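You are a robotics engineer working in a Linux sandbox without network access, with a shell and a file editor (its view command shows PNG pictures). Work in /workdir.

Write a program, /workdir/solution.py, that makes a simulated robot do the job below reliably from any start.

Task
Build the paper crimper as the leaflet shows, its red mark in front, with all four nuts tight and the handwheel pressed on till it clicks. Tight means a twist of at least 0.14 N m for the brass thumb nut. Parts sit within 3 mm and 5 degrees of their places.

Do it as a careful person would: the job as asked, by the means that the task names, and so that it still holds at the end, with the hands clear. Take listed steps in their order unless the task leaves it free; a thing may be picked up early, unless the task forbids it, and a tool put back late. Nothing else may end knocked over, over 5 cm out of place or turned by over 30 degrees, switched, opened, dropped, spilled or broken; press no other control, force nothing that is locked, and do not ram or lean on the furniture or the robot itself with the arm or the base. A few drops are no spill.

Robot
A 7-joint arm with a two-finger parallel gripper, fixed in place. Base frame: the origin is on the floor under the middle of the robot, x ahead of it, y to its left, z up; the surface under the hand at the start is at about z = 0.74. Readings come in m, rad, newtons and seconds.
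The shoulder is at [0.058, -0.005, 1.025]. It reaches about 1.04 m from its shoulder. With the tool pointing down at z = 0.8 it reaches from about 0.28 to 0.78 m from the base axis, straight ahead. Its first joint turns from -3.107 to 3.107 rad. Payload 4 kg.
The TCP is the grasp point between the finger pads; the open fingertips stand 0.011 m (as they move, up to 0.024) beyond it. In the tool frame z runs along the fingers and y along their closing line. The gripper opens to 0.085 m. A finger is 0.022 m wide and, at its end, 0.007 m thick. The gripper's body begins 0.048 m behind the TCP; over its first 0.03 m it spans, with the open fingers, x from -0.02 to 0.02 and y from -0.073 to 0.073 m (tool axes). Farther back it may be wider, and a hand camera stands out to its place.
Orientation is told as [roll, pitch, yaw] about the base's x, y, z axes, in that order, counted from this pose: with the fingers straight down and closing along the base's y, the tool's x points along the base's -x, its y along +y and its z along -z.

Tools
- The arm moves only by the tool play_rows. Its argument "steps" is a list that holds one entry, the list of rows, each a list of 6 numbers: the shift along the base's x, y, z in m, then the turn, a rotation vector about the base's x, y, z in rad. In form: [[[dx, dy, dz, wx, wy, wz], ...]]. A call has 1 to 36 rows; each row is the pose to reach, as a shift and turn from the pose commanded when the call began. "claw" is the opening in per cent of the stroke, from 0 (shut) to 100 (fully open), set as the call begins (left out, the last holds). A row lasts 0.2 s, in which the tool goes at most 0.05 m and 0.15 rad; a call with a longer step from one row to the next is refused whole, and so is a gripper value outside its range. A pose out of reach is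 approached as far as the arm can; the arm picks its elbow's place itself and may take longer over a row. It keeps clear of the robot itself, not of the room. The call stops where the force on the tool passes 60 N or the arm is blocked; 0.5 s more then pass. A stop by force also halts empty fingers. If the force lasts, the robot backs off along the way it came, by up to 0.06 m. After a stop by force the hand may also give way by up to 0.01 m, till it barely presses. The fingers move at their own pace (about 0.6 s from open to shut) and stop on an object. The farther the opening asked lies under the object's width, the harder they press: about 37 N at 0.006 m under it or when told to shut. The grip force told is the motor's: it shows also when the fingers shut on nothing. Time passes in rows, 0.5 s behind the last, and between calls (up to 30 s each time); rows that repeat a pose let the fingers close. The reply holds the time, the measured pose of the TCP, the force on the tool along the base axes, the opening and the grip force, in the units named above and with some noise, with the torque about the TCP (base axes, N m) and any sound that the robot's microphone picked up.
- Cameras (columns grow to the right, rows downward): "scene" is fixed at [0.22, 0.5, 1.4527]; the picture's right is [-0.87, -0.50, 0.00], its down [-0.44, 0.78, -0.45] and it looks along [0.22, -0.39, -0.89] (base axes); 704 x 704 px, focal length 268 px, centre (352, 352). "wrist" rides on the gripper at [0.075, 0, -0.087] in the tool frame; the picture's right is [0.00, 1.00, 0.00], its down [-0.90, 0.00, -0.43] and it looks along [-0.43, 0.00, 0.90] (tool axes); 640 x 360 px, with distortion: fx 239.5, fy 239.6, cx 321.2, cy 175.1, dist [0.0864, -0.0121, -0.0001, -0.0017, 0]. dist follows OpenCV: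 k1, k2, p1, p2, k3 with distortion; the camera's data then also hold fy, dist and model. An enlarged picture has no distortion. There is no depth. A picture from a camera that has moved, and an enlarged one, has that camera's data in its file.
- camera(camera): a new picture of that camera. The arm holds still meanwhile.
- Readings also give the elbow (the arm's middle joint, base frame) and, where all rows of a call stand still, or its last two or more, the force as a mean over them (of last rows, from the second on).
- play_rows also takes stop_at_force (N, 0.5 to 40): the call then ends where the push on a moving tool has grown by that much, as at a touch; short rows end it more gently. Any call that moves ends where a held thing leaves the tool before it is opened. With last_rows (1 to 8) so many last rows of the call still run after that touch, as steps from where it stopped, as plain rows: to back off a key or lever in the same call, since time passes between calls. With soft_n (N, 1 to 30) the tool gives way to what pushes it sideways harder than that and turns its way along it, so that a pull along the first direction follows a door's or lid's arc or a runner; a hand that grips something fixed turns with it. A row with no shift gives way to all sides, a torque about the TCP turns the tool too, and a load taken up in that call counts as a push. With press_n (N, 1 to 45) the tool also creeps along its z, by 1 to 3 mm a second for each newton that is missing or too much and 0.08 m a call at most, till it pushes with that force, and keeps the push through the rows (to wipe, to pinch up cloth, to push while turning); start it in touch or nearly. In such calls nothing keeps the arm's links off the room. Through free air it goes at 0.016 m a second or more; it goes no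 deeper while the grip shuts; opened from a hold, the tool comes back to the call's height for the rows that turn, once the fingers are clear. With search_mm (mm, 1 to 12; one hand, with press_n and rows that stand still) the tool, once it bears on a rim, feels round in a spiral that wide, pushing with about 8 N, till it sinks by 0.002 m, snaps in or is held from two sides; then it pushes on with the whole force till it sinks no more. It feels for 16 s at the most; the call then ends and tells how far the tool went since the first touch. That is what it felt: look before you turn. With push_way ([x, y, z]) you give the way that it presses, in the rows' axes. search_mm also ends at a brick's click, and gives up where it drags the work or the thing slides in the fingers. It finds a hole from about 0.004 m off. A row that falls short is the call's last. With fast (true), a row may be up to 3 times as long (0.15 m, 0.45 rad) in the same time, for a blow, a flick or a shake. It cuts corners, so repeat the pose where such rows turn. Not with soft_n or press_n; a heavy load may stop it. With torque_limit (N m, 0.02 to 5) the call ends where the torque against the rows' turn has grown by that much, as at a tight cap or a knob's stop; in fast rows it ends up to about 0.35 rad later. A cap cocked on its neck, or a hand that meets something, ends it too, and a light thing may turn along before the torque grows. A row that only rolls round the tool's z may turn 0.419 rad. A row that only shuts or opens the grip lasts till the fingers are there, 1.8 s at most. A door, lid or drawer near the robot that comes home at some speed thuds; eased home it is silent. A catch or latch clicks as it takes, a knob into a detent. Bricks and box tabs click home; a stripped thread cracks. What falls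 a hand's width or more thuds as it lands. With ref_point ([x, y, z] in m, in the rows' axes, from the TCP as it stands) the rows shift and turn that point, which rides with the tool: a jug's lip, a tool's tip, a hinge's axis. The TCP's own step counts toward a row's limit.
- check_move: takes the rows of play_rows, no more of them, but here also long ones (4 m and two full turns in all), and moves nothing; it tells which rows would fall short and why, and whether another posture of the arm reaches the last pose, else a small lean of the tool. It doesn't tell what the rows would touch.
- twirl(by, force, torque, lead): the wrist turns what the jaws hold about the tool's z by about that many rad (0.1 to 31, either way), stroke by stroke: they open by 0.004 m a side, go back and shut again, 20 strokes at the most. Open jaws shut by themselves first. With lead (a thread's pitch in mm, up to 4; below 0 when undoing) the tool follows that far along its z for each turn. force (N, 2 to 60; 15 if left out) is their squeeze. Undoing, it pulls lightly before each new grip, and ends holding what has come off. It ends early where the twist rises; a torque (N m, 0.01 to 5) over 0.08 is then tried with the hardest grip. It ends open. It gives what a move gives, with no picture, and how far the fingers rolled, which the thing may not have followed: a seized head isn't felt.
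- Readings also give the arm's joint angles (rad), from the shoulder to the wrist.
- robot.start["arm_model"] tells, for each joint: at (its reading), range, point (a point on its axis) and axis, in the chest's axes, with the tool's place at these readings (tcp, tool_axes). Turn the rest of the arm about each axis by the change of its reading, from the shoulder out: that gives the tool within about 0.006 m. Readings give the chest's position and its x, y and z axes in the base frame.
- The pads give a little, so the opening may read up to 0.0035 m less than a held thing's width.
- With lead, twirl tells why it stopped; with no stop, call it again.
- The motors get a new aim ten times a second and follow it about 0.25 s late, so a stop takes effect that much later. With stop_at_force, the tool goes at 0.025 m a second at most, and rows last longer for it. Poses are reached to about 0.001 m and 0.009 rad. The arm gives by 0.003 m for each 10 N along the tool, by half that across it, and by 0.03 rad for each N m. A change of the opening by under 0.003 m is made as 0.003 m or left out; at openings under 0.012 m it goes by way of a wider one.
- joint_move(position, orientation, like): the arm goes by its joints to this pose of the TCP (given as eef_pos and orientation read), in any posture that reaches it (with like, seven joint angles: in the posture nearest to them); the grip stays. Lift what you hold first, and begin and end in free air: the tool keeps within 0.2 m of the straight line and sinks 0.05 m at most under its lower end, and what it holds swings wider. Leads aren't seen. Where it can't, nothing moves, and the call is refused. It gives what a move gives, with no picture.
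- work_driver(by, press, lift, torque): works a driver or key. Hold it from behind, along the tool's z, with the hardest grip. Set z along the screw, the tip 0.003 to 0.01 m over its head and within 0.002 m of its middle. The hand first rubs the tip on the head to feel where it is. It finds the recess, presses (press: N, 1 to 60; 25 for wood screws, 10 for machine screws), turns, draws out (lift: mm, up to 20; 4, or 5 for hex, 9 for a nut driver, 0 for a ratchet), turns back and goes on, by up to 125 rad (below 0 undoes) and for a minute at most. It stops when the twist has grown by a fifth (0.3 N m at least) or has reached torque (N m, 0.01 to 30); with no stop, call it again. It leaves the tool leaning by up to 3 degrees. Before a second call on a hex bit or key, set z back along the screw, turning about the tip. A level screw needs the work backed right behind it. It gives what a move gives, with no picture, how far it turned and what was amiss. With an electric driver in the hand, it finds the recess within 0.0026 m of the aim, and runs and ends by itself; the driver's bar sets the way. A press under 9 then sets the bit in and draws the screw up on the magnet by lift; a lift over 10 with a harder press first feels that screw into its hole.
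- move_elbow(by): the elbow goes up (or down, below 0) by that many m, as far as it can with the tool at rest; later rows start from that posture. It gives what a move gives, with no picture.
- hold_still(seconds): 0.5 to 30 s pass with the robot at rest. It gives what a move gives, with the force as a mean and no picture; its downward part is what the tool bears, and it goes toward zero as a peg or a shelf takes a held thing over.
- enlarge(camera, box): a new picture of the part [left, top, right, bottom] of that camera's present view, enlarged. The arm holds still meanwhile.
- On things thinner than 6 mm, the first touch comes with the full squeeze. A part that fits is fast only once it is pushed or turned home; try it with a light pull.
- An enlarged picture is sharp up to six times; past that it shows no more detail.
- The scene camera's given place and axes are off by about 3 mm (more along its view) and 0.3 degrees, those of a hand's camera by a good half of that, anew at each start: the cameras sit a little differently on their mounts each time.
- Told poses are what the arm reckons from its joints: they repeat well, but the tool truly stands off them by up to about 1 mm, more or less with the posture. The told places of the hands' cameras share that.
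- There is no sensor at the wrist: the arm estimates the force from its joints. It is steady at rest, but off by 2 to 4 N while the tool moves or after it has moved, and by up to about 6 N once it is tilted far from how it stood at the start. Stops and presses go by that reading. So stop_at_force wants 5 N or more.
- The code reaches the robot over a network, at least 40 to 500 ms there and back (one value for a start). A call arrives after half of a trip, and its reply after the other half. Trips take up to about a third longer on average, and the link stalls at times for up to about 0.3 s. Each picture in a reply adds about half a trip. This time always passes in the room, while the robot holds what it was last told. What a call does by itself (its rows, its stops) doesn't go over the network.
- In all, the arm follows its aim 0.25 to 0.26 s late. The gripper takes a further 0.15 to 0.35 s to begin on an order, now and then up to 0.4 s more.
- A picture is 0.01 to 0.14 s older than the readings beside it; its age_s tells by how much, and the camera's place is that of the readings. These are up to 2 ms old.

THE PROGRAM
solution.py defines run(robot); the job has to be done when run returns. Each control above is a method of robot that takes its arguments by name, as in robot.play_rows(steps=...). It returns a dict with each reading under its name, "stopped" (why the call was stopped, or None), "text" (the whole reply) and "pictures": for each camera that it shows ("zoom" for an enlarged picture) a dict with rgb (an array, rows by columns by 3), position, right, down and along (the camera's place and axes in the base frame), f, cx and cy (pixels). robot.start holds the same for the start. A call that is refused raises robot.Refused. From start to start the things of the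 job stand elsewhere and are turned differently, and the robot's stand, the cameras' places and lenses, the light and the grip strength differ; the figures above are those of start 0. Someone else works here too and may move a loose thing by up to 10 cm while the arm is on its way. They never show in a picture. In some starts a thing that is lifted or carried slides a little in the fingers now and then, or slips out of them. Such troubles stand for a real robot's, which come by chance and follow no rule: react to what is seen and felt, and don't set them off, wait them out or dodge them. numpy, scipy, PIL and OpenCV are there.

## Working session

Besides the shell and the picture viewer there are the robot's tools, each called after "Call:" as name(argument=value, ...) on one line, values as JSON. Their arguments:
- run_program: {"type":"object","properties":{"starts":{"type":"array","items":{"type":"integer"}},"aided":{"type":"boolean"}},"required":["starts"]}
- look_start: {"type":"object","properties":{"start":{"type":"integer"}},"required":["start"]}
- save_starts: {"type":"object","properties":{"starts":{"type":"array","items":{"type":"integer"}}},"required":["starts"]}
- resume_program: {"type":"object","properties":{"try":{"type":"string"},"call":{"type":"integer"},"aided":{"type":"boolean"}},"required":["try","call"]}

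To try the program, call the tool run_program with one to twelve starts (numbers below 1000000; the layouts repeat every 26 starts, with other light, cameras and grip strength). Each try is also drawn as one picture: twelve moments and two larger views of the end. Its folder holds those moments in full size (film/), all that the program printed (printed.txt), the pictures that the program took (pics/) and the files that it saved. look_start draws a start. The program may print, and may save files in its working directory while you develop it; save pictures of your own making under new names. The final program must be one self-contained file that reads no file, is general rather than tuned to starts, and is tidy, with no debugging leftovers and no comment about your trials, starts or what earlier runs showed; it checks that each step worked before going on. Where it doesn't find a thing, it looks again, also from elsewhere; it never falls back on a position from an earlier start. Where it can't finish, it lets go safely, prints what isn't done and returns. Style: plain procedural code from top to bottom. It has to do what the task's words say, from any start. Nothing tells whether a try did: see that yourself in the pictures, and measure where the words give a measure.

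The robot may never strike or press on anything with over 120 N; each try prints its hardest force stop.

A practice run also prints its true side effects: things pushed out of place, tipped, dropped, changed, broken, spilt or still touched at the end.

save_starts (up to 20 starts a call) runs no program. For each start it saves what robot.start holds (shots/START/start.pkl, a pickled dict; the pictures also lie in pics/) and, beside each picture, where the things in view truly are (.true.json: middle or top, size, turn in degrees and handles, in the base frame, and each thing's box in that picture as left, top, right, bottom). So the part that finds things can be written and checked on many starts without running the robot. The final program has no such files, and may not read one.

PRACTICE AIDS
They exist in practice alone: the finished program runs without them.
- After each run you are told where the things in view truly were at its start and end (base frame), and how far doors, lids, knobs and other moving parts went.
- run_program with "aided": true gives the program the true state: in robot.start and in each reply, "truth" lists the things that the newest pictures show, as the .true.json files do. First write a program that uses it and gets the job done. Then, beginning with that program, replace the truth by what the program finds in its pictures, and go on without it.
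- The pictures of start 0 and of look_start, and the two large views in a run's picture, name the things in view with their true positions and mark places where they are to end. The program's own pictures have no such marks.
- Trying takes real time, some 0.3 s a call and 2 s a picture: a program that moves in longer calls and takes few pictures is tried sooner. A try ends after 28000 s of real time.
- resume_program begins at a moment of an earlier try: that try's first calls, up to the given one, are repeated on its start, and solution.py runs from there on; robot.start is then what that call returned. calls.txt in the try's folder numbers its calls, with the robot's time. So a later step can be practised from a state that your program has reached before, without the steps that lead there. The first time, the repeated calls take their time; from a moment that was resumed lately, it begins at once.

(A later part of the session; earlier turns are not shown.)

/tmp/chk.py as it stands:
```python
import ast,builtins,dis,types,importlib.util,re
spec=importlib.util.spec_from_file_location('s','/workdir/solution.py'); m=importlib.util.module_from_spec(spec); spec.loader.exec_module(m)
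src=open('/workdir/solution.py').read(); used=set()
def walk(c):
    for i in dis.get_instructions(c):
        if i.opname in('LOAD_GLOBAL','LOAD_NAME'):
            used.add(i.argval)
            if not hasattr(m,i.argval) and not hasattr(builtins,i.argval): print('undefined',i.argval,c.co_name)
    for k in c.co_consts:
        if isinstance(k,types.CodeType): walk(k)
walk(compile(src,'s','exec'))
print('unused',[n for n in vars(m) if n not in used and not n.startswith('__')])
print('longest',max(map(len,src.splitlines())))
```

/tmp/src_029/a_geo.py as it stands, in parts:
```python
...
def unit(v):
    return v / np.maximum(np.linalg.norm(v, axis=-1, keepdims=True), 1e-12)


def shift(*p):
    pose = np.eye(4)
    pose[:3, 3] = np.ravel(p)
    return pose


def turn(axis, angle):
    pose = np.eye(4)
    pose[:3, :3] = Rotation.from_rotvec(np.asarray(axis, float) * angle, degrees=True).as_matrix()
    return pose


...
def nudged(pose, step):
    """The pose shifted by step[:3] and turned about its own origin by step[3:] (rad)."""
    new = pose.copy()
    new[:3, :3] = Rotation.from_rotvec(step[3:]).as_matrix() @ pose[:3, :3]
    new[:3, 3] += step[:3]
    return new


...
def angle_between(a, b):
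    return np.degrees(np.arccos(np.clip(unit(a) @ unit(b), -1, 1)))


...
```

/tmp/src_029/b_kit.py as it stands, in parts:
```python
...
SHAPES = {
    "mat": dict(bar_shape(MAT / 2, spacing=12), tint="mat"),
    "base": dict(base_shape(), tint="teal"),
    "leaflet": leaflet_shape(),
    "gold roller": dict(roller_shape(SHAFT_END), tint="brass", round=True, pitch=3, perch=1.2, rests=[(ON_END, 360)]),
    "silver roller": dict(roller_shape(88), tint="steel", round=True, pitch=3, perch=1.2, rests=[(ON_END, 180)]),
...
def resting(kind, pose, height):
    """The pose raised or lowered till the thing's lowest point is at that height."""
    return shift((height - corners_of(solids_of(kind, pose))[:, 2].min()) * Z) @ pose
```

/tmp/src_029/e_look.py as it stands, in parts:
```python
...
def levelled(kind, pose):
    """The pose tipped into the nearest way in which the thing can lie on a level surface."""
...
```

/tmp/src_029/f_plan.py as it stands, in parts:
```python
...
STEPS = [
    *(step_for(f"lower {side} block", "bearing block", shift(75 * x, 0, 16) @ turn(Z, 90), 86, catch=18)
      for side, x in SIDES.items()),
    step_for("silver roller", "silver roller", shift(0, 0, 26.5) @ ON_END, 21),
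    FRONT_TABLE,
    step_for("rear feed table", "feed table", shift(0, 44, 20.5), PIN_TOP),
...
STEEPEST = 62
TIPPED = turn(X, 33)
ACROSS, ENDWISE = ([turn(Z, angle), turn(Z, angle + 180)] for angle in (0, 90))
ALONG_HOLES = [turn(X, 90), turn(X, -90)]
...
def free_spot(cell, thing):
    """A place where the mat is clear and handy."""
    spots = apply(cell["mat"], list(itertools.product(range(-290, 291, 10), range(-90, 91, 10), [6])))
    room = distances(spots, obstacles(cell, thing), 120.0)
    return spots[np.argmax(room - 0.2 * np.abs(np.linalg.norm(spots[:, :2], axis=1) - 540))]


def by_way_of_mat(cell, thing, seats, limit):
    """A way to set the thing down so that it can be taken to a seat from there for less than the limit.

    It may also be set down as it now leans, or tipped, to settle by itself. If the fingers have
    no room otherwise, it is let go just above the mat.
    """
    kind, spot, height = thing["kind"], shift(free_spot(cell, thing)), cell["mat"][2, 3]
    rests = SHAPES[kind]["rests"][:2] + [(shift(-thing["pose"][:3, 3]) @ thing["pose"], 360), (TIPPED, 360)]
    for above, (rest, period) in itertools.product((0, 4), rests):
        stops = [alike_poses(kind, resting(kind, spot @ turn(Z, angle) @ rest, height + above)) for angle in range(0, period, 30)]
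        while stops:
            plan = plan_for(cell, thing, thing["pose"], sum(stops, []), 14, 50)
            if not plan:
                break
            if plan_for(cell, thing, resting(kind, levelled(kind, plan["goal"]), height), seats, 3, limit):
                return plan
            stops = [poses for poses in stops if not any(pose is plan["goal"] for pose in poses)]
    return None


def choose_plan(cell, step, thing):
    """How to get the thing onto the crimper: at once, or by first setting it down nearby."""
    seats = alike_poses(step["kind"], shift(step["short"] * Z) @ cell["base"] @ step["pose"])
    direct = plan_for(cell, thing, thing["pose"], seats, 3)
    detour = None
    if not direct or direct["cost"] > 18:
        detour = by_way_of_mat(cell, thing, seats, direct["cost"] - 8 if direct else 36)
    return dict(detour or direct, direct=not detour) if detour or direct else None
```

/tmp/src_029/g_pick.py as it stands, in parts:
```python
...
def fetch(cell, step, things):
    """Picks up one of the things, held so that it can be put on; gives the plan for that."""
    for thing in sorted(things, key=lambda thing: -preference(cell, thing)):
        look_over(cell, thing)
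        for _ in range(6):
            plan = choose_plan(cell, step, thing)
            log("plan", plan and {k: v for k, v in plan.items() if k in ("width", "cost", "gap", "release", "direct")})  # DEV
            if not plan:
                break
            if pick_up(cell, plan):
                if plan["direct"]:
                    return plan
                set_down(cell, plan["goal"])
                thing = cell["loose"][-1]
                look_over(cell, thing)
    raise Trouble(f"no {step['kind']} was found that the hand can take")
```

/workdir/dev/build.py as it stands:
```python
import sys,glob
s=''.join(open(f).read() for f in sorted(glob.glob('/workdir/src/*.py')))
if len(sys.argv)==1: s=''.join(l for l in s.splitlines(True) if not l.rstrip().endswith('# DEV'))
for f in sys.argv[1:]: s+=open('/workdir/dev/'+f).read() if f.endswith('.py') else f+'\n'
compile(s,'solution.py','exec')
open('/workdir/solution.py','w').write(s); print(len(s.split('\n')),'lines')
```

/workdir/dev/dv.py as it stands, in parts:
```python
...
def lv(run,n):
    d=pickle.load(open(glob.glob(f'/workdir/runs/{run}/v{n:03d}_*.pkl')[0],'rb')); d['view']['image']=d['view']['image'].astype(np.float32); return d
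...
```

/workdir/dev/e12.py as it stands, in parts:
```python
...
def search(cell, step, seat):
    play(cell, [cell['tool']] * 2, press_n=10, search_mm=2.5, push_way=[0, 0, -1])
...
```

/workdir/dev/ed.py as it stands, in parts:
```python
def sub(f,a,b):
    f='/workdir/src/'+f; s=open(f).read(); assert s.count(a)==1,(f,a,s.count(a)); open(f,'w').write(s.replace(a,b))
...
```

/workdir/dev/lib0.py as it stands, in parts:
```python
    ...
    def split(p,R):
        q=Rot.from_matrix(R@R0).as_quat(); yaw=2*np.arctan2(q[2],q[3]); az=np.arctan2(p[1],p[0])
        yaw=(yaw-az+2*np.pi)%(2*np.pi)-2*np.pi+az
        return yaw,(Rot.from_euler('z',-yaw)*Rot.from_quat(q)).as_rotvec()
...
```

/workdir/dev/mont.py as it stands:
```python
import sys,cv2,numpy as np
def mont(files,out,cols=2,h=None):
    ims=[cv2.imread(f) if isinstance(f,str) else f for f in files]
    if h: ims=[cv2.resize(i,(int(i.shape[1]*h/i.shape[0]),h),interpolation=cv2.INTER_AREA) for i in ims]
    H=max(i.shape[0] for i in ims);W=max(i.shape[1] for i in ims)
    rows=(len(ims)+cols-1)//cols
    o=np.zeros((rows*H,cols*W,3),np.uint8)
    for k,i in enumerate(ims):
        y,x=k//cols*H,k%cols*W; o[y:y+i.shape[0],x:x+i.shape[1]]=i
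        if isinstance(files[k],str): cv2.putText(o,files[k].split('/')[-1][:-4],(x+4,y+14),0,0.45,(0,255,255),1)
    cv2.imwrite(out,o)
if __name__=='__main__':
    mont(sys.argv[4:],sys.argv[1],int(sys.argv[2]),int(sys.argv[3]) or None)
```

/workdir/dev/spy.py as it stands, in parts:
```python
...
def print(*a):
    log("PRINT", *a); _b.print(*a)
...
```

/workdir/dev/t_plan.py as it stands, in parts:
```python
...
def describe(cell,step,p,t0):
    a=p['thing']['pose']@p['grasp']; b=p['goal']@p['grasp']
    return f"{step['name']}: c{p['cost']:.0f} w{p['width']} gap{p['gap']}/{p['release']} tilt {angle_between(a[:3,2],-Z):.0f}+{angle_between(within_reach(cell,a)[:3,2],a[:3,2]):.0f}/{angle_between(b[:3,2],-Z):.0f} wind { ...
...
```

View /tmp/a.png

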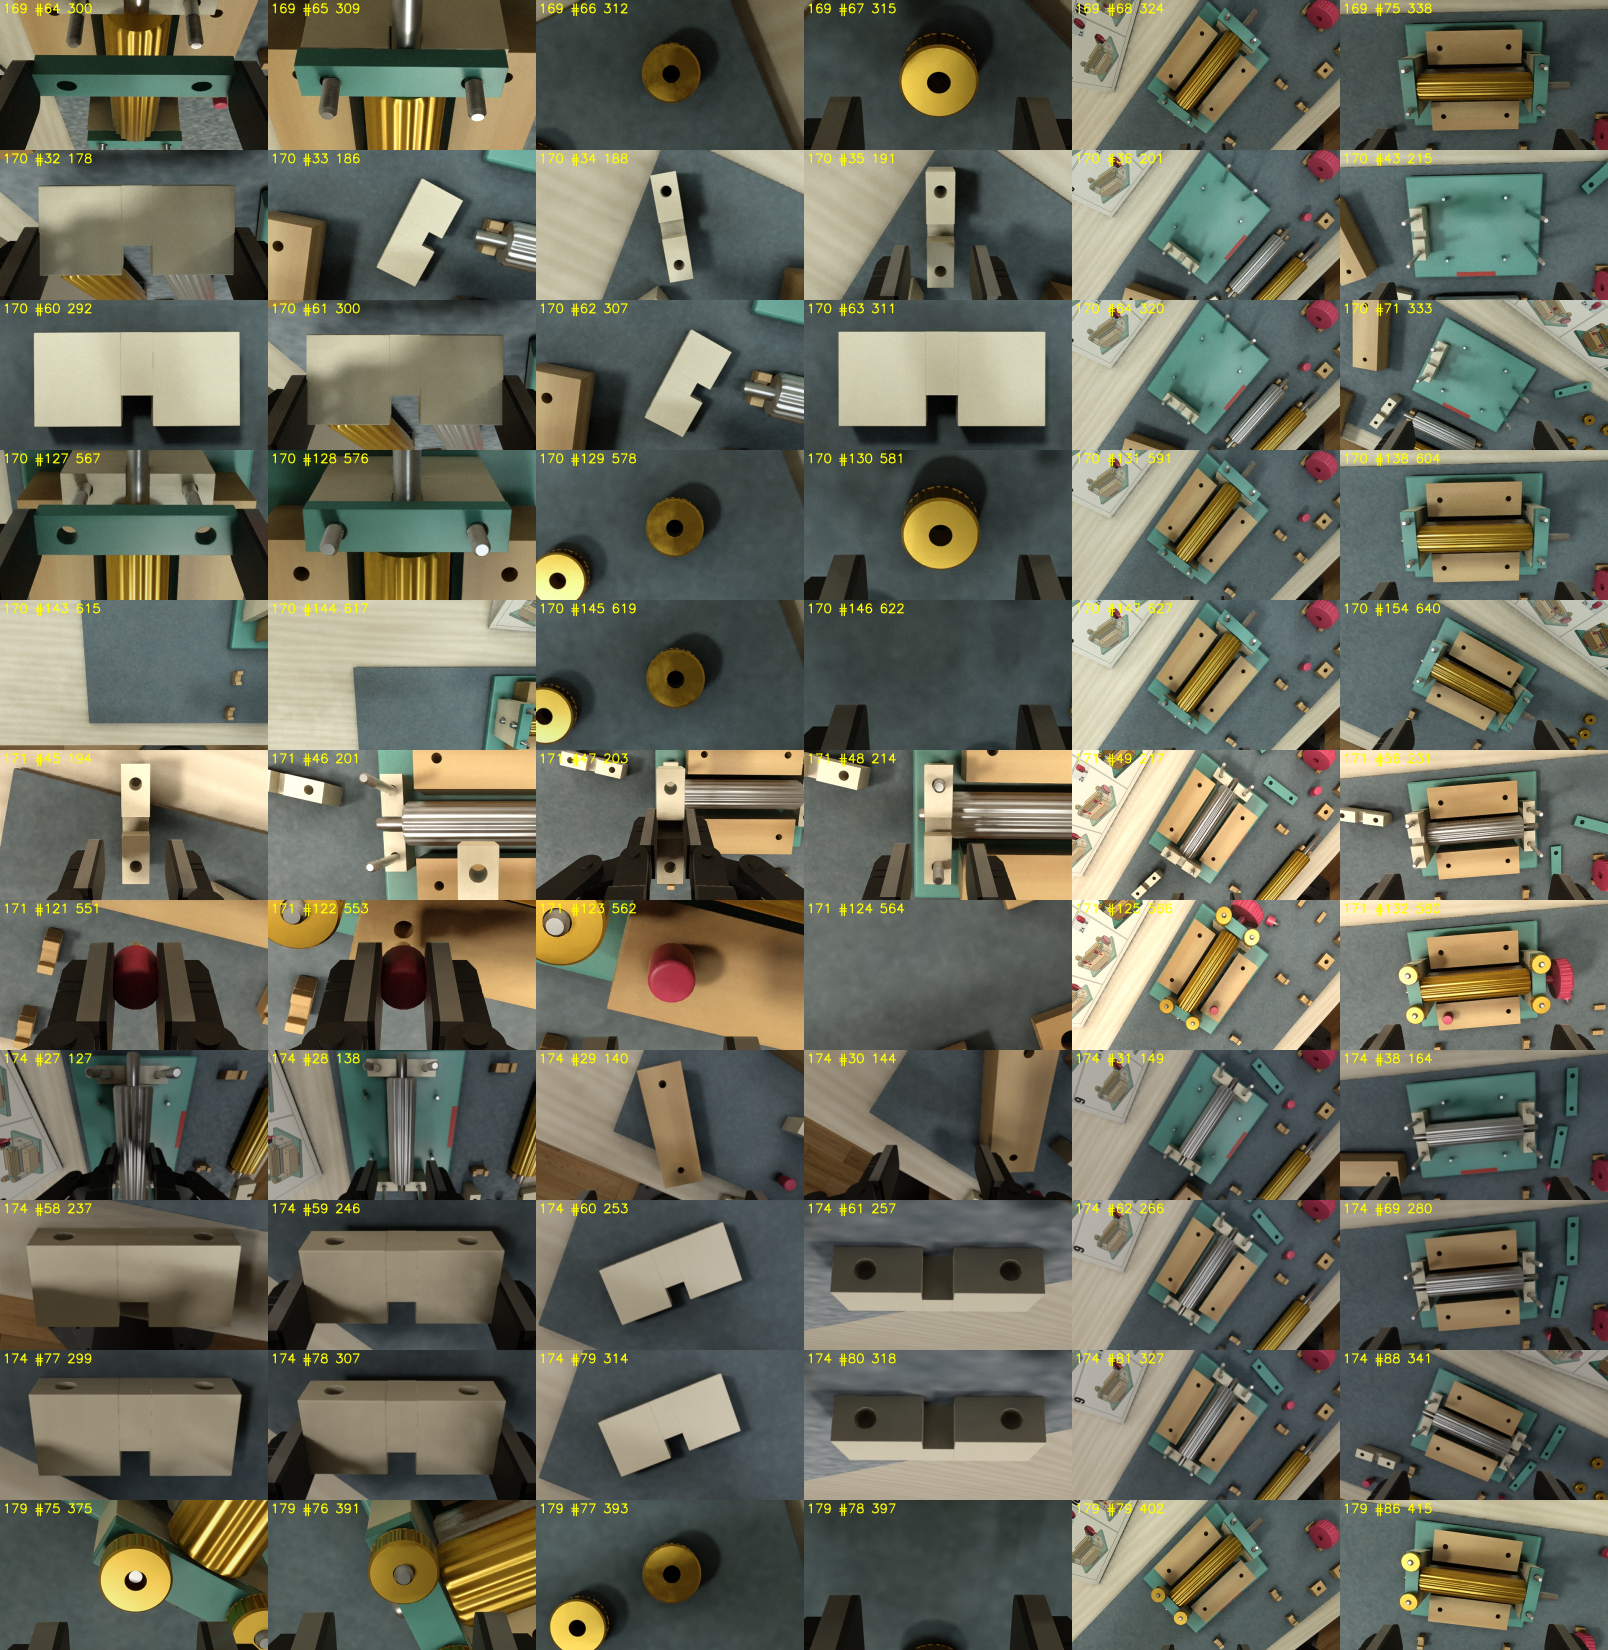

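```bash
cd /workdir; python3 - <<'E'
import glob,sys; sys.path.insert(0,'/workdir/dev')
from mont import mont
ps=sorted(glob.glob('/workdir/runs/029_start170/pics/*_zoom.png'))
mont(ps[15:36]+ps[50:64]+ps[78:85],'/tmp/a.png',7,140)
E
sed -n 40,175p runs/029_start170/calls.txt | tr '\n' ';'
```

```text
40 114.4 s play_rows;41 118.0 s play_rows;42 119.5 s play_rows;43 121.5 s play_rows;44 123.0 s play_rows;45 123.4 s enlarge;46 127.8 s play_rows;47 128.2 s enlarge;48 136.8 s play_rows;49 141.2 s play_rows;50 141.7 s enlarge;51 143.6 s play_rows;52 144.9 s play_rows;53 146.5 s play_rows;54 148.2 s play_rows;55 150.0 s play_rows;56 152.7 s play_rows;57 157.6 s play_rows;58 157.9 s enlarge;59 160.1 s play_rows;60 162.3 s play_rows;61 163.8 s play_rows;62 165.8 s play_rows;63 167.5 s play_rows;64 171.2 s play_rows;65 171.6 s enlarge;66 204.3 s play_rows;67 209.2 s play_rows;68 209.6 s enlarge;69 211.6 s play_rows;70 212.9 s play_rows;71 214.3 s play_rows;72 216.0 s play_rows;73 217.7 s play_rows;74 221.4 s play_rows;75 226.3 s play_rows;76 226.7 s enlarge;77 228.9 s play_rows;78 230.6 s play_rows;79 232.1 s play_rows;80 234.2 s play_rows;81 236.1 s play_rows;82 240.2 s play_rows;83 240.6 s enlarge;84 274.1 s play_rows;85 278.8 s play_rows;86 279.2 s enlarge;87 281.1 s play_rows;88 282.6 s play_rows;89 284.1 s play_rows;90 286.0 s play_rows;91 287.8 s play_rows;92 291.3 s play_rows;93 296.1 s play_rows;94 296.5 s enlarge;95 298.7 s play_rows;96 300.4 s play_rows;97 301.9 s play_rows;98 304.1 s play_rows;99 306.0 s play_rows;100 309.9 s play_rows;101 310.3 s enlarge;102 343.7 s play_rows;103 348.4 s play_rows;104 348.8 s enlarge;105 350.8 s play_rows;106 352.3 s play_rows;107 353.8 s play_rows;108 355.2 s play_rows;109 356.9 s play_rows;110 360.4 s play_rows;111 365.4 s play_rows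;112 365.7 s enlarge;113 367.9 s play_rows;114 369.6 s play_rows;115 371.1 s play_rows;116 373.2 s play_rows;117 375.0 s play_rows;118 378.9 s play_rows;119 379.3 s enlarge;120 412.8 s play_rows;121 417.5 s play_rows;122 417.9 s enlarge;123 419.8 s play_rows;124 421.3 s play_rows;125 422.8 s play_rows;126 424.4 s play_rows;127 426.0 s play_rows;128 429.5 s play_rows;129 434.4 s play_rows;130 434.8 s enlarge;131 437.0 s play_rows;132 438.6 s play_rows;133 439.9 s play_rows;134 442.0 s play_rows;135 443.9 s play_rows;136 447.8 s play_rows;137 448.1 s enlarge;138 481.6 s play_rows;139 486.3 s play_rows;140 486.6 s enlarge;141 488.7 s play_rows;142 490.1 s play_rows;143 491.6 s play_rows;144 493.8 s play_rows;145 495.4 s play_rows;146 499.0 s play_rows;147 503.9 s play_rows;148 504.3 s enlarge;149 506.4 s play_rows;150 508.1 s play_rows;151 509.6 s play_rows;152 511.7 s play_rows;153 513.6 s play_rows;154 517.5 s play_rows;155 517.8 s enlarge;156 524.7 s play_rows;157 525.0 s enlarge;158 528.2 s play_rows;159 531.8 s play_rows;160 532.2 s enlarge;161 534.2 s play_rows;162 535.8 s play_rows;163 537.3 s play_rows;164 538.8 s play_rows;165 540.5 s play_rows;166 542.6 s play_rows;167 544.1 s play_rows;168 547.8 s play_rows;169 548.1 s enlarge;170 552.4 s play_rows;171 552.8 s enlarge;172 553.5 s enlarge;173 560.0 s play_rows;174 560.4 s enlarge;175 565.7 s play_rows;
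```

View /tmp/a.png

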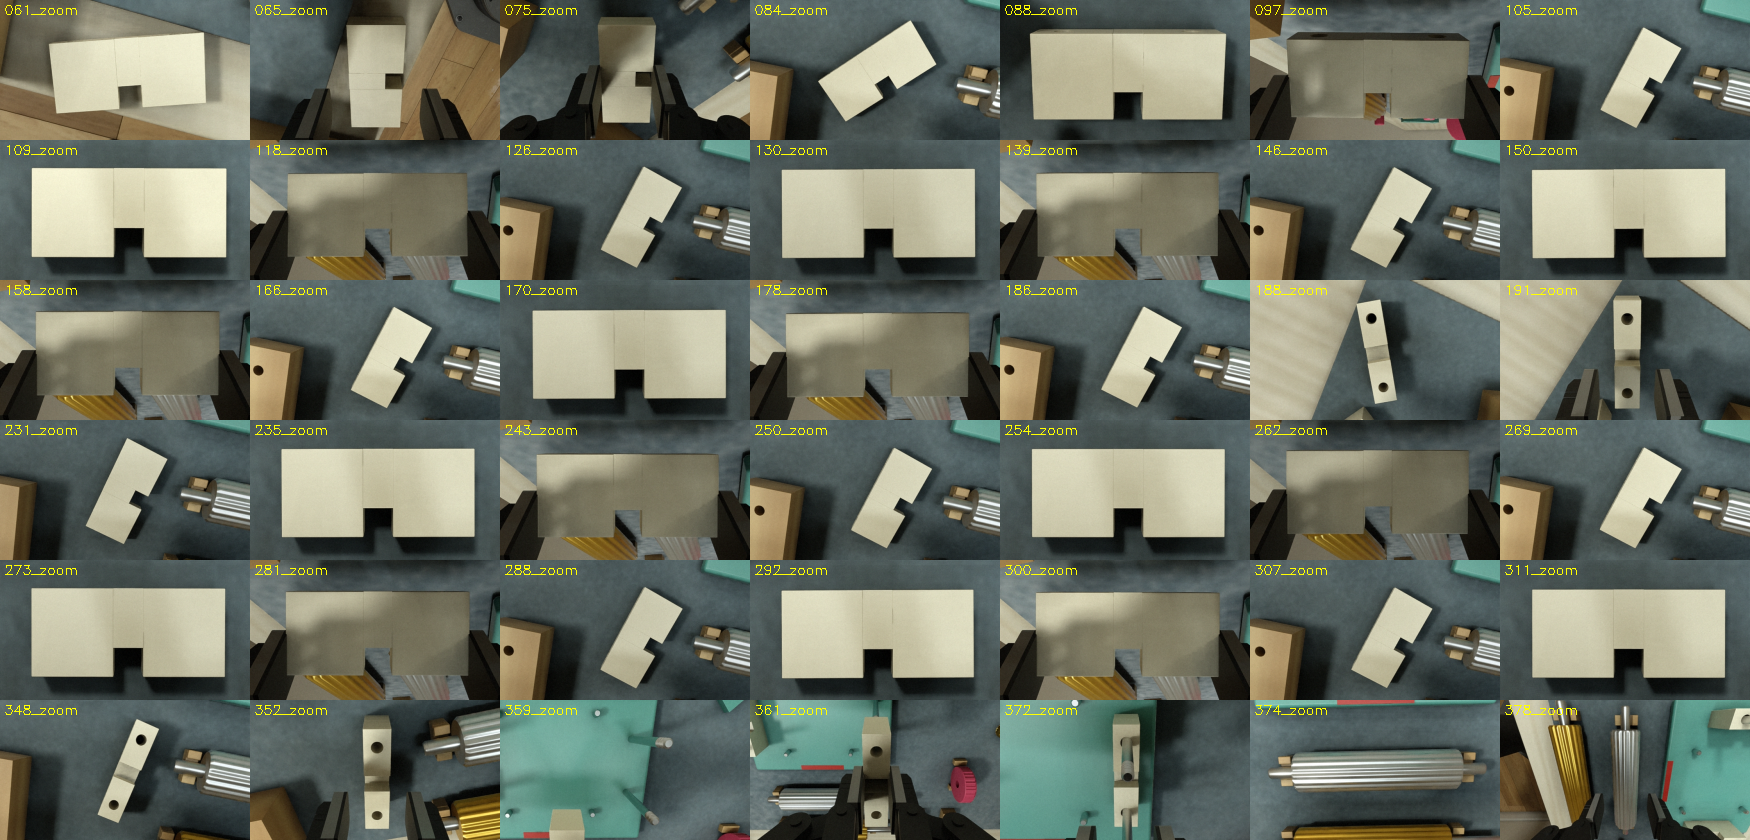

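```bash
cd /workdir; grep -n "look \[\|^.*plan\|=====" runs/027_start14/log.txt | head -20 | cut -c1-220; ls runs | grep -E "start(14|118)$"; cat dev/t_plan.py; cat /tmp/tp.py
```

```text
12:[    42] ===== lower left block
46:[   235] v001 look [('bearing block', '[155.04 605.06 763.32] rpy [ -0.1   0.3 121.6]')] 0.88 moved [ 0.75 -0.03  0.04]
47:[   235] plan {'width': 16, 'cost': np.float64(3.8116439898190233), 'gap': 14, 'release': 8, 'direct': True}
51:[   244] v002 look [('bearing block', '[155.54 605.19 763.52] rpy [  0.1  -0.2 121.4]')] 0.78 moved [0.5  0.13 0.19]
78:[   310] ===== lower right block
81:[   315] v006 look [('bearing block', '[282.14 717.51 764.04] rpy [ 0.  -1.1 78.3]')] 0.82 moved [-0.18  0.5   1.16]
82:[   315] plan {'width': 16, 'cost': np.float64(5.008973401083317), 'gap': 14, 'release': 8, 'direct': True}
86:[   321] v007 look [('bearing block', '[282.17 717.35 764.12] rpy [-0.  -1.2 78.4]')] 0.79 moved [ 0.02 -0.16  0.08]
112:[   392] ===== silver roller
115:[   397] v011 look [('silver roller', '[398.08 377.55 763.58] rpy [-180.    90.   135.2]')] 0.51 moved [-0.74 -0.69  0.  ]
116:[   397] plan {'width': 31, 'cost': np.float64(4.6389902842768045), 'gap': 14, 'release': 8, 'direct': True}
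120:[   408] v012 look [('silver roller', '[398.79 377.24 763.54] rpy [ -0.   90.  -44.6]')] 0.38 moved [ 0.71 -0.32 -0.04]
148:[   464] ===== front feed table
151:[   472] v017 look [('feed table', '[342.24 593.2  767.38] rpy [ 0.   0.  63.4]')] 0.70 moved [-1.95  0.04 -2.97]
152:[   475] plan {'width': 40, 'cost': np.float64(7.262682083698927), 'gap': 14, 'release': 4, 'direct': True}
156:[   485] v018 look [('feed table', '[342.38 592.82 768.07] rpy [-0.1 -0.3 63.3]')] 0.85 moved [ 0.14 -0.39  0.69]
232:[   953] v027 look [('feed table', '[194.71 476.37 768.29] rpy [-0.6 -0.8 46.4]')] 0.81 moved [-0.77 -0.34 -0.73]
233:[   959] plan {'width': 40, 'cost': np.float64(7.30186402969549), 'gap': 14, 'release': 4, 'direct': True}
237:[   968] v028 look [('feed table', '[194.32 476.2  767.9 ] rpy [ 0.1 -0.2 46.4]')] 0.82 moved [-0.4  -0.17 -0.39]
265:[  1033] ===== rear feed table
018_start14
019_start14
024_start118
027_start14
exec(open('/workdir/dev/dv.py').read())
def describe(cell,step,p,t0):
    a=p['thing']['pose']@p['grasp']; b=p['goal']@p['grasp']
    return f"{step['name']}: c{p['cost']:.0f} w{p['width']} gap{p['gap']}/{p['release']} tilt {angle_between(a[:3,2],-Z):.0f}+{angle_between(within_reach(cell,a)[:3,2],a[:3,2]):.0f}/{angle_between(b[:3,2],-Z):.0f} wind {stance(cell,a)[2]:.0f}/{stance(cell,b)[2]:.0f} tip {apply(inverse(cell['base'])@b,fingertip(p['width'])*Z)[2]:.0f} {'' if p['direct'] else 'SETDOWN up=%.0f'%p['goal'][2,2]} ({time.time()-t0:.0f}s)"
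def go(cell,step,thing,out,verbose):
    for k in range(3):
        t0=time.time(); p=choose_plan(cell,step,thing)
        if p is None: out.append(f"{step['name']}: NONE ({time.time()-t0:.0f}s) {ps(thing['pose'])}"); return
        if verbose or k or p['cost']>13 or not p['direct'] or time.time()-t0>6: out.append(describe(cell,step,p,t0))
        if p['direct']: cell['loose']=[t for t in cell['loose'] if t is not thing]; return
        thing['pose']=unspun(step['kind'],resting(step['kind'],levelled(step['kind'],p['goal']),cell['mat'][2,3]))
if __name__=='__main__':
  for s in sys.argv[1:]:
    out=[]
    if ':' in s:
        run,n=s.split(':'); d=lv(run,int(n)); cell=d['cell']; kind,pose=d['items'][0]
        cell['built']=STEPS[:len(cell['built'])]
        thing=min(cell['loose'],key=lambda t:np.linalg.norm(t['pose']-pose)); thing['pose']=pose
        go(cell,STEPS[len(cell['built'])],thing,out,True)
    else:
        cell=pickle.load(open(f'/tmp/cell{s}.pkl','rb'))
        cell['holders']=[so for t in cell['loose'] for so in holders_of(t)]
        for t in cell['loose']:
            if t['kind'] in('thumb nut','guide peg') and abs(t['pose'][2,2])>.9: t['pose']=resting(t['kind'],shift(t['pose'][:3,3]),floor_under(cell,t['pose'][:3,3]))
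        for step in STEPS:
            go(cell,step,[t for t in cell['loose'] if t['kind']==step['kind']][0],out,False)
            cell['built'].append(step)
    print('START',s,'\n   '.join(['']+out),flush=True)
exec(open('/workdir/dev/t_plan.py').read().split("if __name__")[0])
for run in sys.argv[1:]:
    d=lv(run,1); cell=d['cell']; cell['built']=[]; out=[]; T=time.time()
    for step in STEPS:
        go(cell,step,[t for t in cell['loose'] if t['kind']==step['kind']][0],out,False)
        cell['built'].append(step)
    print('START',run,round(time.time()-T),'\n   '.join(['']+out),flush=True)
```

```bash
cd /workdir; for f in runs/02[4567]_start*/log.txt; do grep -H " look \[('bearing block" $f | python3 -c "
import sys,re
for l in sys.stdin:
    m=re.search(r'^runs/(\S+)/log.*v(\d+) look.*\'\[(.*?)\] rpy \[(.*?)\]',l); r=[float(x) for x in m[4].split()]
    if 60<abs(r[0])<120: print(m[1],m[2],m[3],r)
"; done | awk '{k=$1" "int($3/8)" "int($4/8); if(!(k in s)){s[k]=1; print}}'
```

```text
024_start118 006 224.95 392.57 746.22 [90.0, 0.0, -25.9]
024_start118 009 297.38 472.75 755.48 [88.6, -0.9, 0.1]
024_start122 001 245.55 372.78 747.27 [90.0, -0.0, -33.1]
024_start122 004 623.24 119.26 756.6  [89.8, -1.0, -0.2]
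024_start122 005 622.97 120.29 755.81 [89.9, -0.1, -0.1]
024_start122 050 407.41 558.68 756.69 [-89.9, -0.9, 56.0]
024_start122 058 226.93 515.16 756.66 [89.1, -1.2, 29.9]
024_start129 043 121.32 505.53 753.74 [99.5, -7.6, -95.2]
025_start148 032 245.65 373.12 746.96 [90.0, -0.0, -33.0]
025_start148 035 211.85 529.67 755.69 [88.6, -0.2, -0.0]
025_start154 041 132.38 725.41 747.82 [90.0, 0.0, -141.4]
025_start154 044 154.84 516.08 755.82 [90.0, 0.0, 90.1]
026_start4 011 206.36 710.21 746.25 [90.0, 0.0, -126.7]
026_start4 014 573.94 142.   754.25 [90.0, -0.0, 30.4]
027_start1 054 400.81 168.73 746.86 [90.0, -0.0, -42.8]
027_start12 057 222.32 491.49 755.34 [90.0, -0.0, 29.9]
027_start3 056 494.69 498.87 747.75 [90.0, -0.0, 61.9]
027_start3 059  64.57 536.31 755.75 [90.0, 0.0, 60.0]
027_start3 060  63.99 536.34 755.75 [90.0, -0.0, 60.0]
027_start4 074 206.53 709.97 746.07 [90.0, 0.0, -126.8]
027_start4 077 156.85 517.05 754.07 [90.0, 0.0, 89.6]
027_start8 049 179.18 423.15 755.75 [90.0, 0.0, -107.9]
```

```bash
cd /workdir; cat > /tmp/t5.py <<'E'
exec(open('/workdir/dev/t_plan.py').read().split("if __name__")[0])
import copy
d=lv('027_start14',1); cell=d['cell']; cell['built']=STEPS[:1]
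for t in cell['loose']:
    if t['kind']=='bearing block': print(ps(t['pose']))
cell['loose']=[t for t in cell['loose'] if np.linalg.norm(t['pose'][:2,3]-(155,605))>20]
thing=min(cell['loose'],key=lambda t:np.linalg.norm(t['pose'][:2,3]-(225,394)))
print('spot',free_spot(cell,thing))
orig=plan_for
def plan_for(cell,thing,start,goals,most_lean,limit=40):
    t=time.time(); p=orig(cell,thing,start,goals,most_lean,limit)
    print('   plan_for',ps(start),'->',len(goals),p and (round(float(p['cost']),1),p['width'],ps(p['goal'])),round(time.time()-t,1),flush=True); return p
for k in range(3):
    t0=time.time(); p=choose_plan(cell,STEPS[1],thing); print(describe(cell,STEPS[1],p,t0))
    if p['direct']: break
    g=p['goal']
    if 0.3<abs(g[2,2])<0.9: g=g@turn(X,45*np.sign(g[2,1]))
    thing['pose']=resting('bearing block',levelled('bearing block',g),cell['mat'][2,3])
E
python3 /tmp/t5.py
```

```text
[221.8 661.7 762.9] rpy [ 0. -0. 14.]
[282.3 717.  762.9] rpy [-0.   0.  78.3]
[154.3 605.1 763.3] rpy [  2.4  -0.4 121.4]
[224.7 394.1 746.9] rpy [ 90.   -0.  -25.3]
spot [292.52 463.78 752.88]
   plan_for [224.7 394.1 746.9] rpy [ 90.   -0.  -25.3] -> 2 None 0.1
   plan_for [224.7 394.1 746.9] rpy [ 90.   -0.  -25.3] -> 12 None 0.0
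   plan_for [224.7 394.1 746.9] rpy [ 90.   -0.  -25.3] -> 24 (7.5, 32, '[292.5 463.8 754.9] rpy [90.  0.  0.]') 2.2
   plan_for [292.5 463.8 754.9] rpy [90.  0.  0.] -> 2 (28.5, 70, '[539.8 413.4 776.9] rpy [   0.     0.  -134.8]') 1.5
lower right block: c8 w32 gap14/8 tilt 0+0/0 wind -92/-63 tip -6 SETDOWN up=0 (4s)
   plan_for [292.5 463.8 754.9] rpy [90.  0.  0.] -> 2 (28.5, 70, '[539.8 413.4 776.9] rpy [   0.     0.  -134.8]') 1.4
   plan_for [292.5 463.8 754.9] rpy [90.  0.  0.] -> 12 None 2.4
   plan_for [292.5 463.8 754.9] rpy [90.  0.  0.] -> 24 (6.5, 70, '[292.5 463.8 754.9] rpy [90.  0.  0.]') 1.5
   plan_for [292.5 463.8 754.9] rpy [90.  0.  0.] -> 2 None 0.7
   plan_for [292.5 463.8 754.9] rpy [90.  0.  0.] -> 22 (6.3, 70, '[292.5 463.8 754.9] rpy [90.  0. 30.]') 0.7
   plan_for [292.5 463.8 754.9] rpy [90.  0. 30.] -> 2 (19.5, 70, '[539.8 413.4 776.9] rpy [   0.     0.  -134.8]') 1.4
lower right block: c6 w70 gap14/8 tilt 0+0/0 wind 27/57 tip -5 SETDOWN up=0 (8s)
   plan_for [292.5 463.8 754.9] rpy [90.  0. 30.] -> 2 (19.5, 70, '[539.8 413.4 776.9] rpy [   0.     0.  -134.8]') 1.8
   plan_for [292.5 463.8 754.9] rpy [90.  0. 30.] -> 12 (23.3, 70, '[292.5 463.8 762.9] rpy [  0.   0. 180.]') 3.4
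   plan_for [292.5 463.8 762.9] rpy [  0.   0. 180.] -> 2 (3.9, 16, '[539.8 413.4 776.9] rpy [   0.     0.  -134.8]') 0.1
lower right block: c23 w70 gap14/8 tilt 40+0/50 wind 81/-133 tip 11 SETDOWN up=1 (5s)
```

```bash
cd /workdir; grep -n -A14 "v035 look" runs/025_start148/log.txt | cut -c1-230; echo; grep -A40 "v006 look" runs/024_start118/log.txt | grep -v play_rows | cut -c1-200 | head -20; echo; sed -n 222,246p runs/029_start174/calls.txt | tr '\n' ';'; python3 - <<'E'
import glob,sys; sys.path.insert(0,'/workdir/dev')
from mont import mont
ps=sorted(glob.glob('/workdir/runs/029_start174/pics/*_zoom.png'))
mont(ps[57:62]+ps[70:81]+ps[89:101],'/tmp/a.png',7,140)
E
cat runs/029_start174/pics/257_zoom.json
```

```text
270:[   665] v035 look [('bearing block', '[211.85 529.67 755.69] rpy [88.6 -0.2 -0. ]')] 0.89 moved [ 0.22  0.4  -0.24]
271-[   666] plan {'width': 70, 'cost': np.float64(21.9890858996405), 'gap': 14, 'release': 8, 'direct': False}
272-[   670] #184 play_rows {'steps': '25 rows to [  12.    -5.4    0.5   13.7   72.6 -142.7]', 'claw': 98.82352941176471} -> t=367.5 p=[210.9 491.8 886. ] o=[  0.1 -43.7  89.9] F=[0.2, 0.8, 0.2] M=[-0.22, 0.05, 0.14] w=85.3 g=0.0
273-[   674] #185 play_rows {'steps': '19 rows to [  0.8   0.9 -91.5  -0.1  -0.3   0. ]', 'stop_at_force': 15} -> t=371.9 p=[212.  493.2 794.8] o=[ -0.5 -43.7  90.3] F=[1.1, -1.0, 0.9] M=[-0.12, 0.06, 0.37] w=85.3 g=0.1 q=[1.539, 
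274-[   674] #186 enlarge {'camera': 'wrist', 'box': [248, 140, 396, 224]} [('zoom', (358, 640, 3), 1025.6)]
275-[   675] v036 look [('bearing block', '[211.52 530.26 755.67] rpy [90.2 -0.2 -0.2]')] 0.73 moved [-0.33  0.59 -0.01]
276-[   676] #187 play_rows {'steps': '4 rows to [ -0.3  10.8 -12.2   1.6   0.3  -0.1]', 'stop_at_force': 10} -> t=373.4 p=[211.4 503.9 783. ] o=[ -0.7 -45.1  90.4] F=[1.6, -0.7, -0.4] M=[0.09, 0.2, 0.29] w=85.3 g=0.0 q=[1.538, 0.
277-[   677] #188 play_rows {'steps': '5 rows to [  0.   11.2 -12.3   0.1   0.3  -0.1]', 'stop_at_force': 10} -> t=375.0 p=[212.1 515.4 770. ] o=[  0.  -45.3  89.9] F=[-0.5, -1.1, -0.7] M=[-0.03, -0.15, 0.08] w=85.3 g=0.1 q=[1.532
278-[   678] #189 play_rows {'steps': '2 rows to [-0.7  2.6 -2.1 -0.1 -0.2 -0.1]', 'stop_at_force': 10} -> t=376.0 p=[211.1 517.5 768.6] o=[  0.  -45.3  89.9] F=[1.4, -1.3, -0.9] M=[0.1, 0.05, 0.25] w=85.3 g=0.1 q=[1.534, 0.946, 0
279-[   681] #190 play_rows {'steps': '1 rows to [0. 0. 0. 0. 0. 0.]', 'claw': 72.94117647058823} -> t=377.7 p=[211.1 517.5 768.6] o=[  0.  -45.3  90. ] F=[2.1, -0.9, -1.1] M=[0.07, 0.13, 0.33] w=70.1 g=24.1 q=[1.536, 0.946, 0.604
280-[   684] #191 play_rows {'steps': '4 rows to [ 0.  0. 15.  0. -0.  0.]', 'stop_at_force': 20} -> t=379.1 p=[211.2 517.5 783.2] o=[ -0.1 -45.3  90. ] F=[0.6, -0.1, -4.1] M=[0.24, 0.02, -0.04] w=70.1 g=23.7 q=[1.538, 0.899, 0.61
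281-[   691] #192 play_rows {'steps': '20 rows to [-10.4  18.  110.7 -81.1 -46.7  46.7]'} -> t=385.0 p=[201.1 535.2 894.1] o=[ -0.2  45.2 149.8] F=[0.5, 1.2, -0.9] M=[-0.02, -0.02, -0.03] w=70.1 g=24.3 q=[1.902, 1.086, 0.665, 0.98
282-[   696] #193 play_rows {'steps': '20 rows to [ -0.3   0.3 -98.4   0.    0.3   0.1]', 'stop_at_force': 15} -> t=389.6 p=[201.2 536.2 795.3] o=[ -0.1  44.6 149.8] F=[0.6, 0.1, -1.1] M=[-0.07, -0.01, 0.07] w=70.1 g=23.8 q=[1.878
283-[   697] #194 enlarge {'camera': 'wrist', 'box': [223, 158, 419, 268]} [('zoom', (358, 640, 3), 789.2)]
284-[   697] v037 grip [('bearing block', '[212.61 529.56 782.86] rpy [ 0.3 -0.1 59.9]')] 0.83 #7 change [-0.52 -0.05 -0.19 -0.02 -0.09 -0.05]

[   298] v006 look [('bearing block', '[224.95 392.57 746.22] rpy [ 90.    0.  -25.9]')] 0.86 moved [ 0.27 -0.   -1.06]
[   303] plan {'width': 70, 'cost': np.float64(8.602445559313551), 'gap': 14, 'release': 8, 'direct': False}
[   314] #50 enlarge {'camera': 'wrist', 'box': [239, 136, 402, 228]} [('zoom', (358, 640, 3), 936.0)]
[   314] v007 look [('bearing block', '[224.87 392.95 746.94] rpy [ 89.9  -0.  -26. ]')] 0.73 moved [-0.08  0.38  0.72]
[   334] #58 enlarge {'camera': 'wrist', 'box': [217, 145, 424, 261]} [('zoom', (358, 640, 3), 746.2)]
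[   334] v008 grip [('bearing block', '[297.6  472.45 774.22] rpy [89.7 -0.1 -0.3]')] 0.75 #4 change [-0.53 -0.03 -0.12  0.05 -0.39 -0.03]
[   350] #65 enlarge {'camera': 'wrist', 'box': [232, 84, 410, 184]} [('zoom', (358, 640, 3), 868.4)]
[   350] v009 look [('bearing block', '[297.38 472.75 755.48] rpy [88.6 -0.9  0.1]')] 0.89 moved [0.56 0.33 0.57]
[   354] plan {'width': 70, 'cost': np.float64(26.007037067134526), 'gap': 14, 'release': 8, 'direct': False}
[   367] #68 enlarge {'camera': 'wrist', 'box': [248, 151, 394, 234]} [('zoom', (358, 640, 3), 1039.4)]
[   367] v010 look [('bearing block', '[297.37 472.98 755.05] rpy [90.1  0.1  0. ]')] 0.77 moved [-0.01  0.22 -0.44]
[   400] #77 enlarge {'camera': 'wrist', 'box': [225, 168, 415, 275]} [('zoom', (358, 640, 3), 813.6)]
[   400] v011 grip [('bearing block', '[297.06 472.6  782.36] rpy [  -0.    -0.1 -119.8]')] 0.81 #0 change [-0.47 -0.01  0.2   0.23  0.1  -0.12]

222 529.8 s play_rows;223 531.4 s play_rows;224 533.0 s play_rows;225 534.8 s play_rows;226 536.2 s play_rows;227 540.8 s play_rows;228 541.1 s enlarge;229 545.2 s play_rows;230 545.5 s enlarge;231 558.4 s enlarge;232 563.8 s play_rows;233 564.0 s enlarge;234 569.0 s play_rows;235 569.3 s enlarge;236 573.1 s play_rows;237 573.4 s enlarge;238 576.1 s play_rows;239 576.4 s enlarge;240 578.9 s play_rows;241 579.1 s enlarge;242 600.6 s play_rows;243 600.8 s enlarge;244 603.9 s play_rows;245 604.2 s enlarge;246 606.8 s play_rows;{"position": [0.2108, 0.3712, 0.7964], "right": [-1.0, 0.0062, -0.0067], "down": [-0.0048, 0.2739, 0.9617], "along": [0.0079, 0.9617, -0.2739], "f": 1062.9, "cx": 318.1, "cy": 159.7, "age_s": 0.046}
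```

View /tmp/a.png

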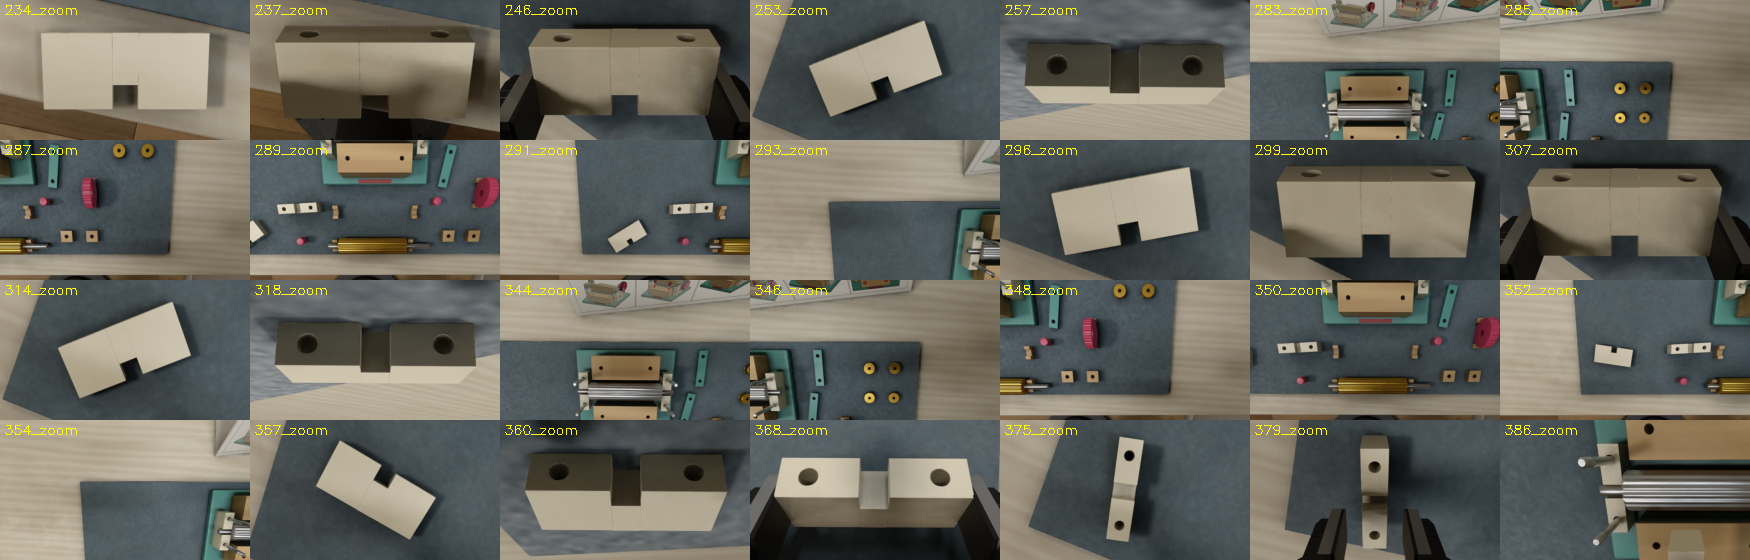

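```bash
cd /workdir; cat > /tmp/t6.py <<'E'
exec(open('/workdir/dev/t_plan.py').read().split("if __name__")[0])
import inspect
def settle(kind,g):
    tilt=angle_between(g[:3,2],Z)
    if 27<tilt<45:
        axis=unit(np.cross(Z,g[:3,2])); g=nudged(g,np.r_[0,0,0,axis*0.8])
    return levelled(kind,g)
rng=np.random.default_rng(int(sys.argv[1]))
for run,nb,pos in [('027_start14',1,None)]*4+[('025_start148',5,None),('025_start148',1,None),('027_start4',1,None),('027_start4',6,None)]:
    cell=lv(run,1)['cell']; cell['built']=STEPS[:nb]
    blocks=[t for t in cell['loose'] if t['kind']=='bearing block']
    thing=min(blocks,key=lambda t:abs(t['pose'][2,2]))
    gone=[t for t in blocks if t is not thing][:min(nb,2)+(nb>5)]+[t for t in cell['loose'] if nb>4 and t['kind'] in('feed table','silver roller')]
    if run=='027_start14': gone=[min(blocks,key=lambda t:np.linalg.norm(t['pose'][:2,3]-(155,605)))]
    cell['loose']=[t for t in cell['loose'] if not any(t is o for o in gone)]
    d=np.r_[rng.normal(size=2)*3,0]; cell['mat']=shift(d)@cell['mat']; cell['shoulder']=cell['shoulder']+rng.normal(size=3)*6
    out=[]
    for k in range(6):
        p=choose_plan(cell,STEPS[nb],thing,*([k<3] if len(inspect.signature(choose_plan).parameters)>3 else []))
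        if not p: out.append('NONE'); break
        out.append(f"c{p['cost']:.0f}w{p['width']}"+(' DIRECT' if p['direct'] else f" tilt{angle_between(p['goal'][:3,2],Z):.0f}"))
        if p['direct']: break
        thing['pose']=resting('bearing block',settle('bearing block',p['goal']),cell['mat'][2,3])
    print(run,nb,out,flush=True)
E
(OMP_NUM_THREADS=1 timeout 280 python3 /tmp/t6.py 0 > /tmp/o0.txt & OMP_NUM_THREADS=1 timeout 280 python3 /tmp/t6.py 1 > /tmp/o1.txt; wait); echo BEFORE; cat /tmp/o0.txt /tmp/o1.txt
cat > /tmp/e.py <<'E'
import sys; sys.path.insert(0,'/workdir/dev')
from ed import *
sub('f_plan.py','''TIPPED = turn(X, 33)
''','''TIPS = {"feed table": 33, "bearing cap": 33, "thumb nut": 33, "bearing block": 18}  # tipped so far, a part still rights itself
''')
sub('f_plan.py','''    rests = SHAPES[kind]["rests"][:2] + [(shift(-thing["pose"][:3, 3]) @ thing["pose"], 360), (TIPPED, 360)]
''','''    rests = SHAPES[kind]["rests"][:2] + [(shift(-thing["pose"][:3, 3]) @ thing["pose"], 360)]
    rests += [(turn(X, TIPS[kind]), 360)] if kind in TIPS else []
''')
sub('f_plan.py','''def choose_plan(cell, step, thing):
    """How to get the thing onto the crimper: at once, or by first setting it down nearby."""
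''','''def choose_plan(cell, step, thing, choosy):
    """How to get the thing onto the crimper: at once, or by first setting it down nearby.

    If choosy, it is also set down first where the way at once is merely awkward.
    """
''')
sub('f_plan.py','''    if not direct or direct["cost"] > 18:''','''    if not direct or (choosy and direct["cost"] > 18):''')
sub('g_pick.py','''        for _ in range(6):
            plan = choose_plan(cell, step, thing)
''','''        for count in range(6):
            plan = choose_plan(cell, step, thing, choosy=count < 3)
''')
E
python3 /tmp/e.py; (OMP_NUM_THREADS=1 timeout 280 python3 /tmp/t6.py 0 > /tmp/o0.txt & OMP_NUM_THREADS=1 timeout 280 python3 /tmp/t6.py 1 > /tmp/o1.txt; wait); echo AFTER; cat /tmp/o0.txt /tmp/o1.txt
```

```text
BEFORE
027_start14 1 ['c8w32 tilt90', 'c6w70 tilt90', 'c23w70 tilt0', 'c4w16 DIRECT']
027_start14 1 ['c8w32 tilt90', 'c15w70 tilt33', 'c12w70 tilt33', 'c6w70 tilt90', 'c12w70 tilt33', 'c6w70 tilt90']
027_start14 1 ['c8w32 tilt90', 'c30w70 tilt0', 'c4w16 DIRECT']
027_start14 1 ['c7w32 tilt90', 'c18w70 tilt0', 'c4w16 DIRECT']
AFTER
027_start14 1 ['c8w32 tilt90', 'c6w70 tilt90', 'c23w70 tilt0', 'c4w16 DIRECT']
027_start14 1 ['c7w32 tilt90', 'c21w70 tilt18', 'c4w16 DIRECT']
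027_start14 1 ['c8w32 tilt90', 'c21w70 tilt0', 'c4w16 DIRECT']
027_start14 1 ['c8w32 tilt90', 'c19w70 tilt0', 'c4w16 DIRECT']
025_start148 5 ['c5w70 tilt90', 'c22w70 tilt0', 'c3w16 DIRECT']
025_start148 1 ['c5w70 tilt90', 'c18w70 tilt0', 'c4w16 DIRECT']
027_start4 1 ['c6w70 tilt90', 'c25w70 tilt0', 'c4w16 DIRECT']
027_start4 6 ['c6w70 tilt90', 'c19w70 tilt0', 'c3w16 DIRECT']
027_start14 1 ['c8w32 tilt90', 'c22w70 tilt18', 'c4w16 DIRECT']
027_start14 1 ['c8w32 tilt90', 'c30w70 tilt0', 'c4w16 DIRECT']
027_start14 1 ['c7w32 tilt90', 'c18w70 tilt0', 'c4w16 DIRECT']
027_start14 1 ['c8w32 tilt90', 'c19w70 tilt18', 'c4w16 DIRECT']
025_start148 5 ['c44w70 tilt0', 'c3w16 DIRECT']
025_start148 1 ['c6w70 tilt90', 'c23w70 tilt0', 'c4w16 DIRECT']
027_start4 1 ['c6w70 tilt90', 'c19w70 tilt0', 'c4w16 DIRECT']
027_start4 6 ['c7w70 tilt90', 'c19w70 tilt0', 'c3w16 DIRECT']
```

```bash
cd /workdir; python3 dev/build.py; python3 /tmp/chk.py; rm -rf __pycache__; mkdir -p /tmp/src_030 && cp src/* /tmp/src_030/; cp solution.py /tmp/solution_030.py; diff /tmp/solution_029.py solution.py; md5sum solution.py
```

```text
1825 lines
unused ['run']
longest 141
1231c1231
< TIPPED = turn(X, 33)
---
> TIPS = {"feed table": 33, "bearing cap": 33, "thumb nut": 33, "bearing block": 18}  # tipped so far, a part still rights itself
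1374c1374,1375
<     rests = SHAPES[kind]["rests"][:2] + [(shift(-thing["pose"][:3, 3]) @ thing["pose"], 360), (TIPPED, 360)]
---
>     rests = SHAPES[kind]["rests"][:2] + [(shift(-thing["pose"][:3, 3]) @ thing["pose"], 360)]
>     rests += [(turn(X, TIPS[kind]), 360)] if kind in TIPS else []
1387,1388c1388,1392
< def choose_plan(cell, step, thing):
<     """How to get the thing onto the crimper: at once, or by first setting it down nearby."""
---
> def choose_plan(cell, step, thing, choosy):
>     """How to get the thing onto the crimper: at once, or by first setting it down nearby.
> 
>     If choosy, it is also set down first where the way at once is merely awkward.
>     """
1392c1396
<     if not direct or direct["cost"] > 18:
---
>     if not direct or (choosy and direct["cost"] > 18):
1508,1509c1512,1513
<         for _ in range(6):
<             plan = choose_plan(cell, step, thing)
---
>         for count in range(6):
>             plan = choose_plan(cell, step, thing, choosy=count < 3)
65660a1c93b5f640cbf178c84c95f0cf  solution.py
```

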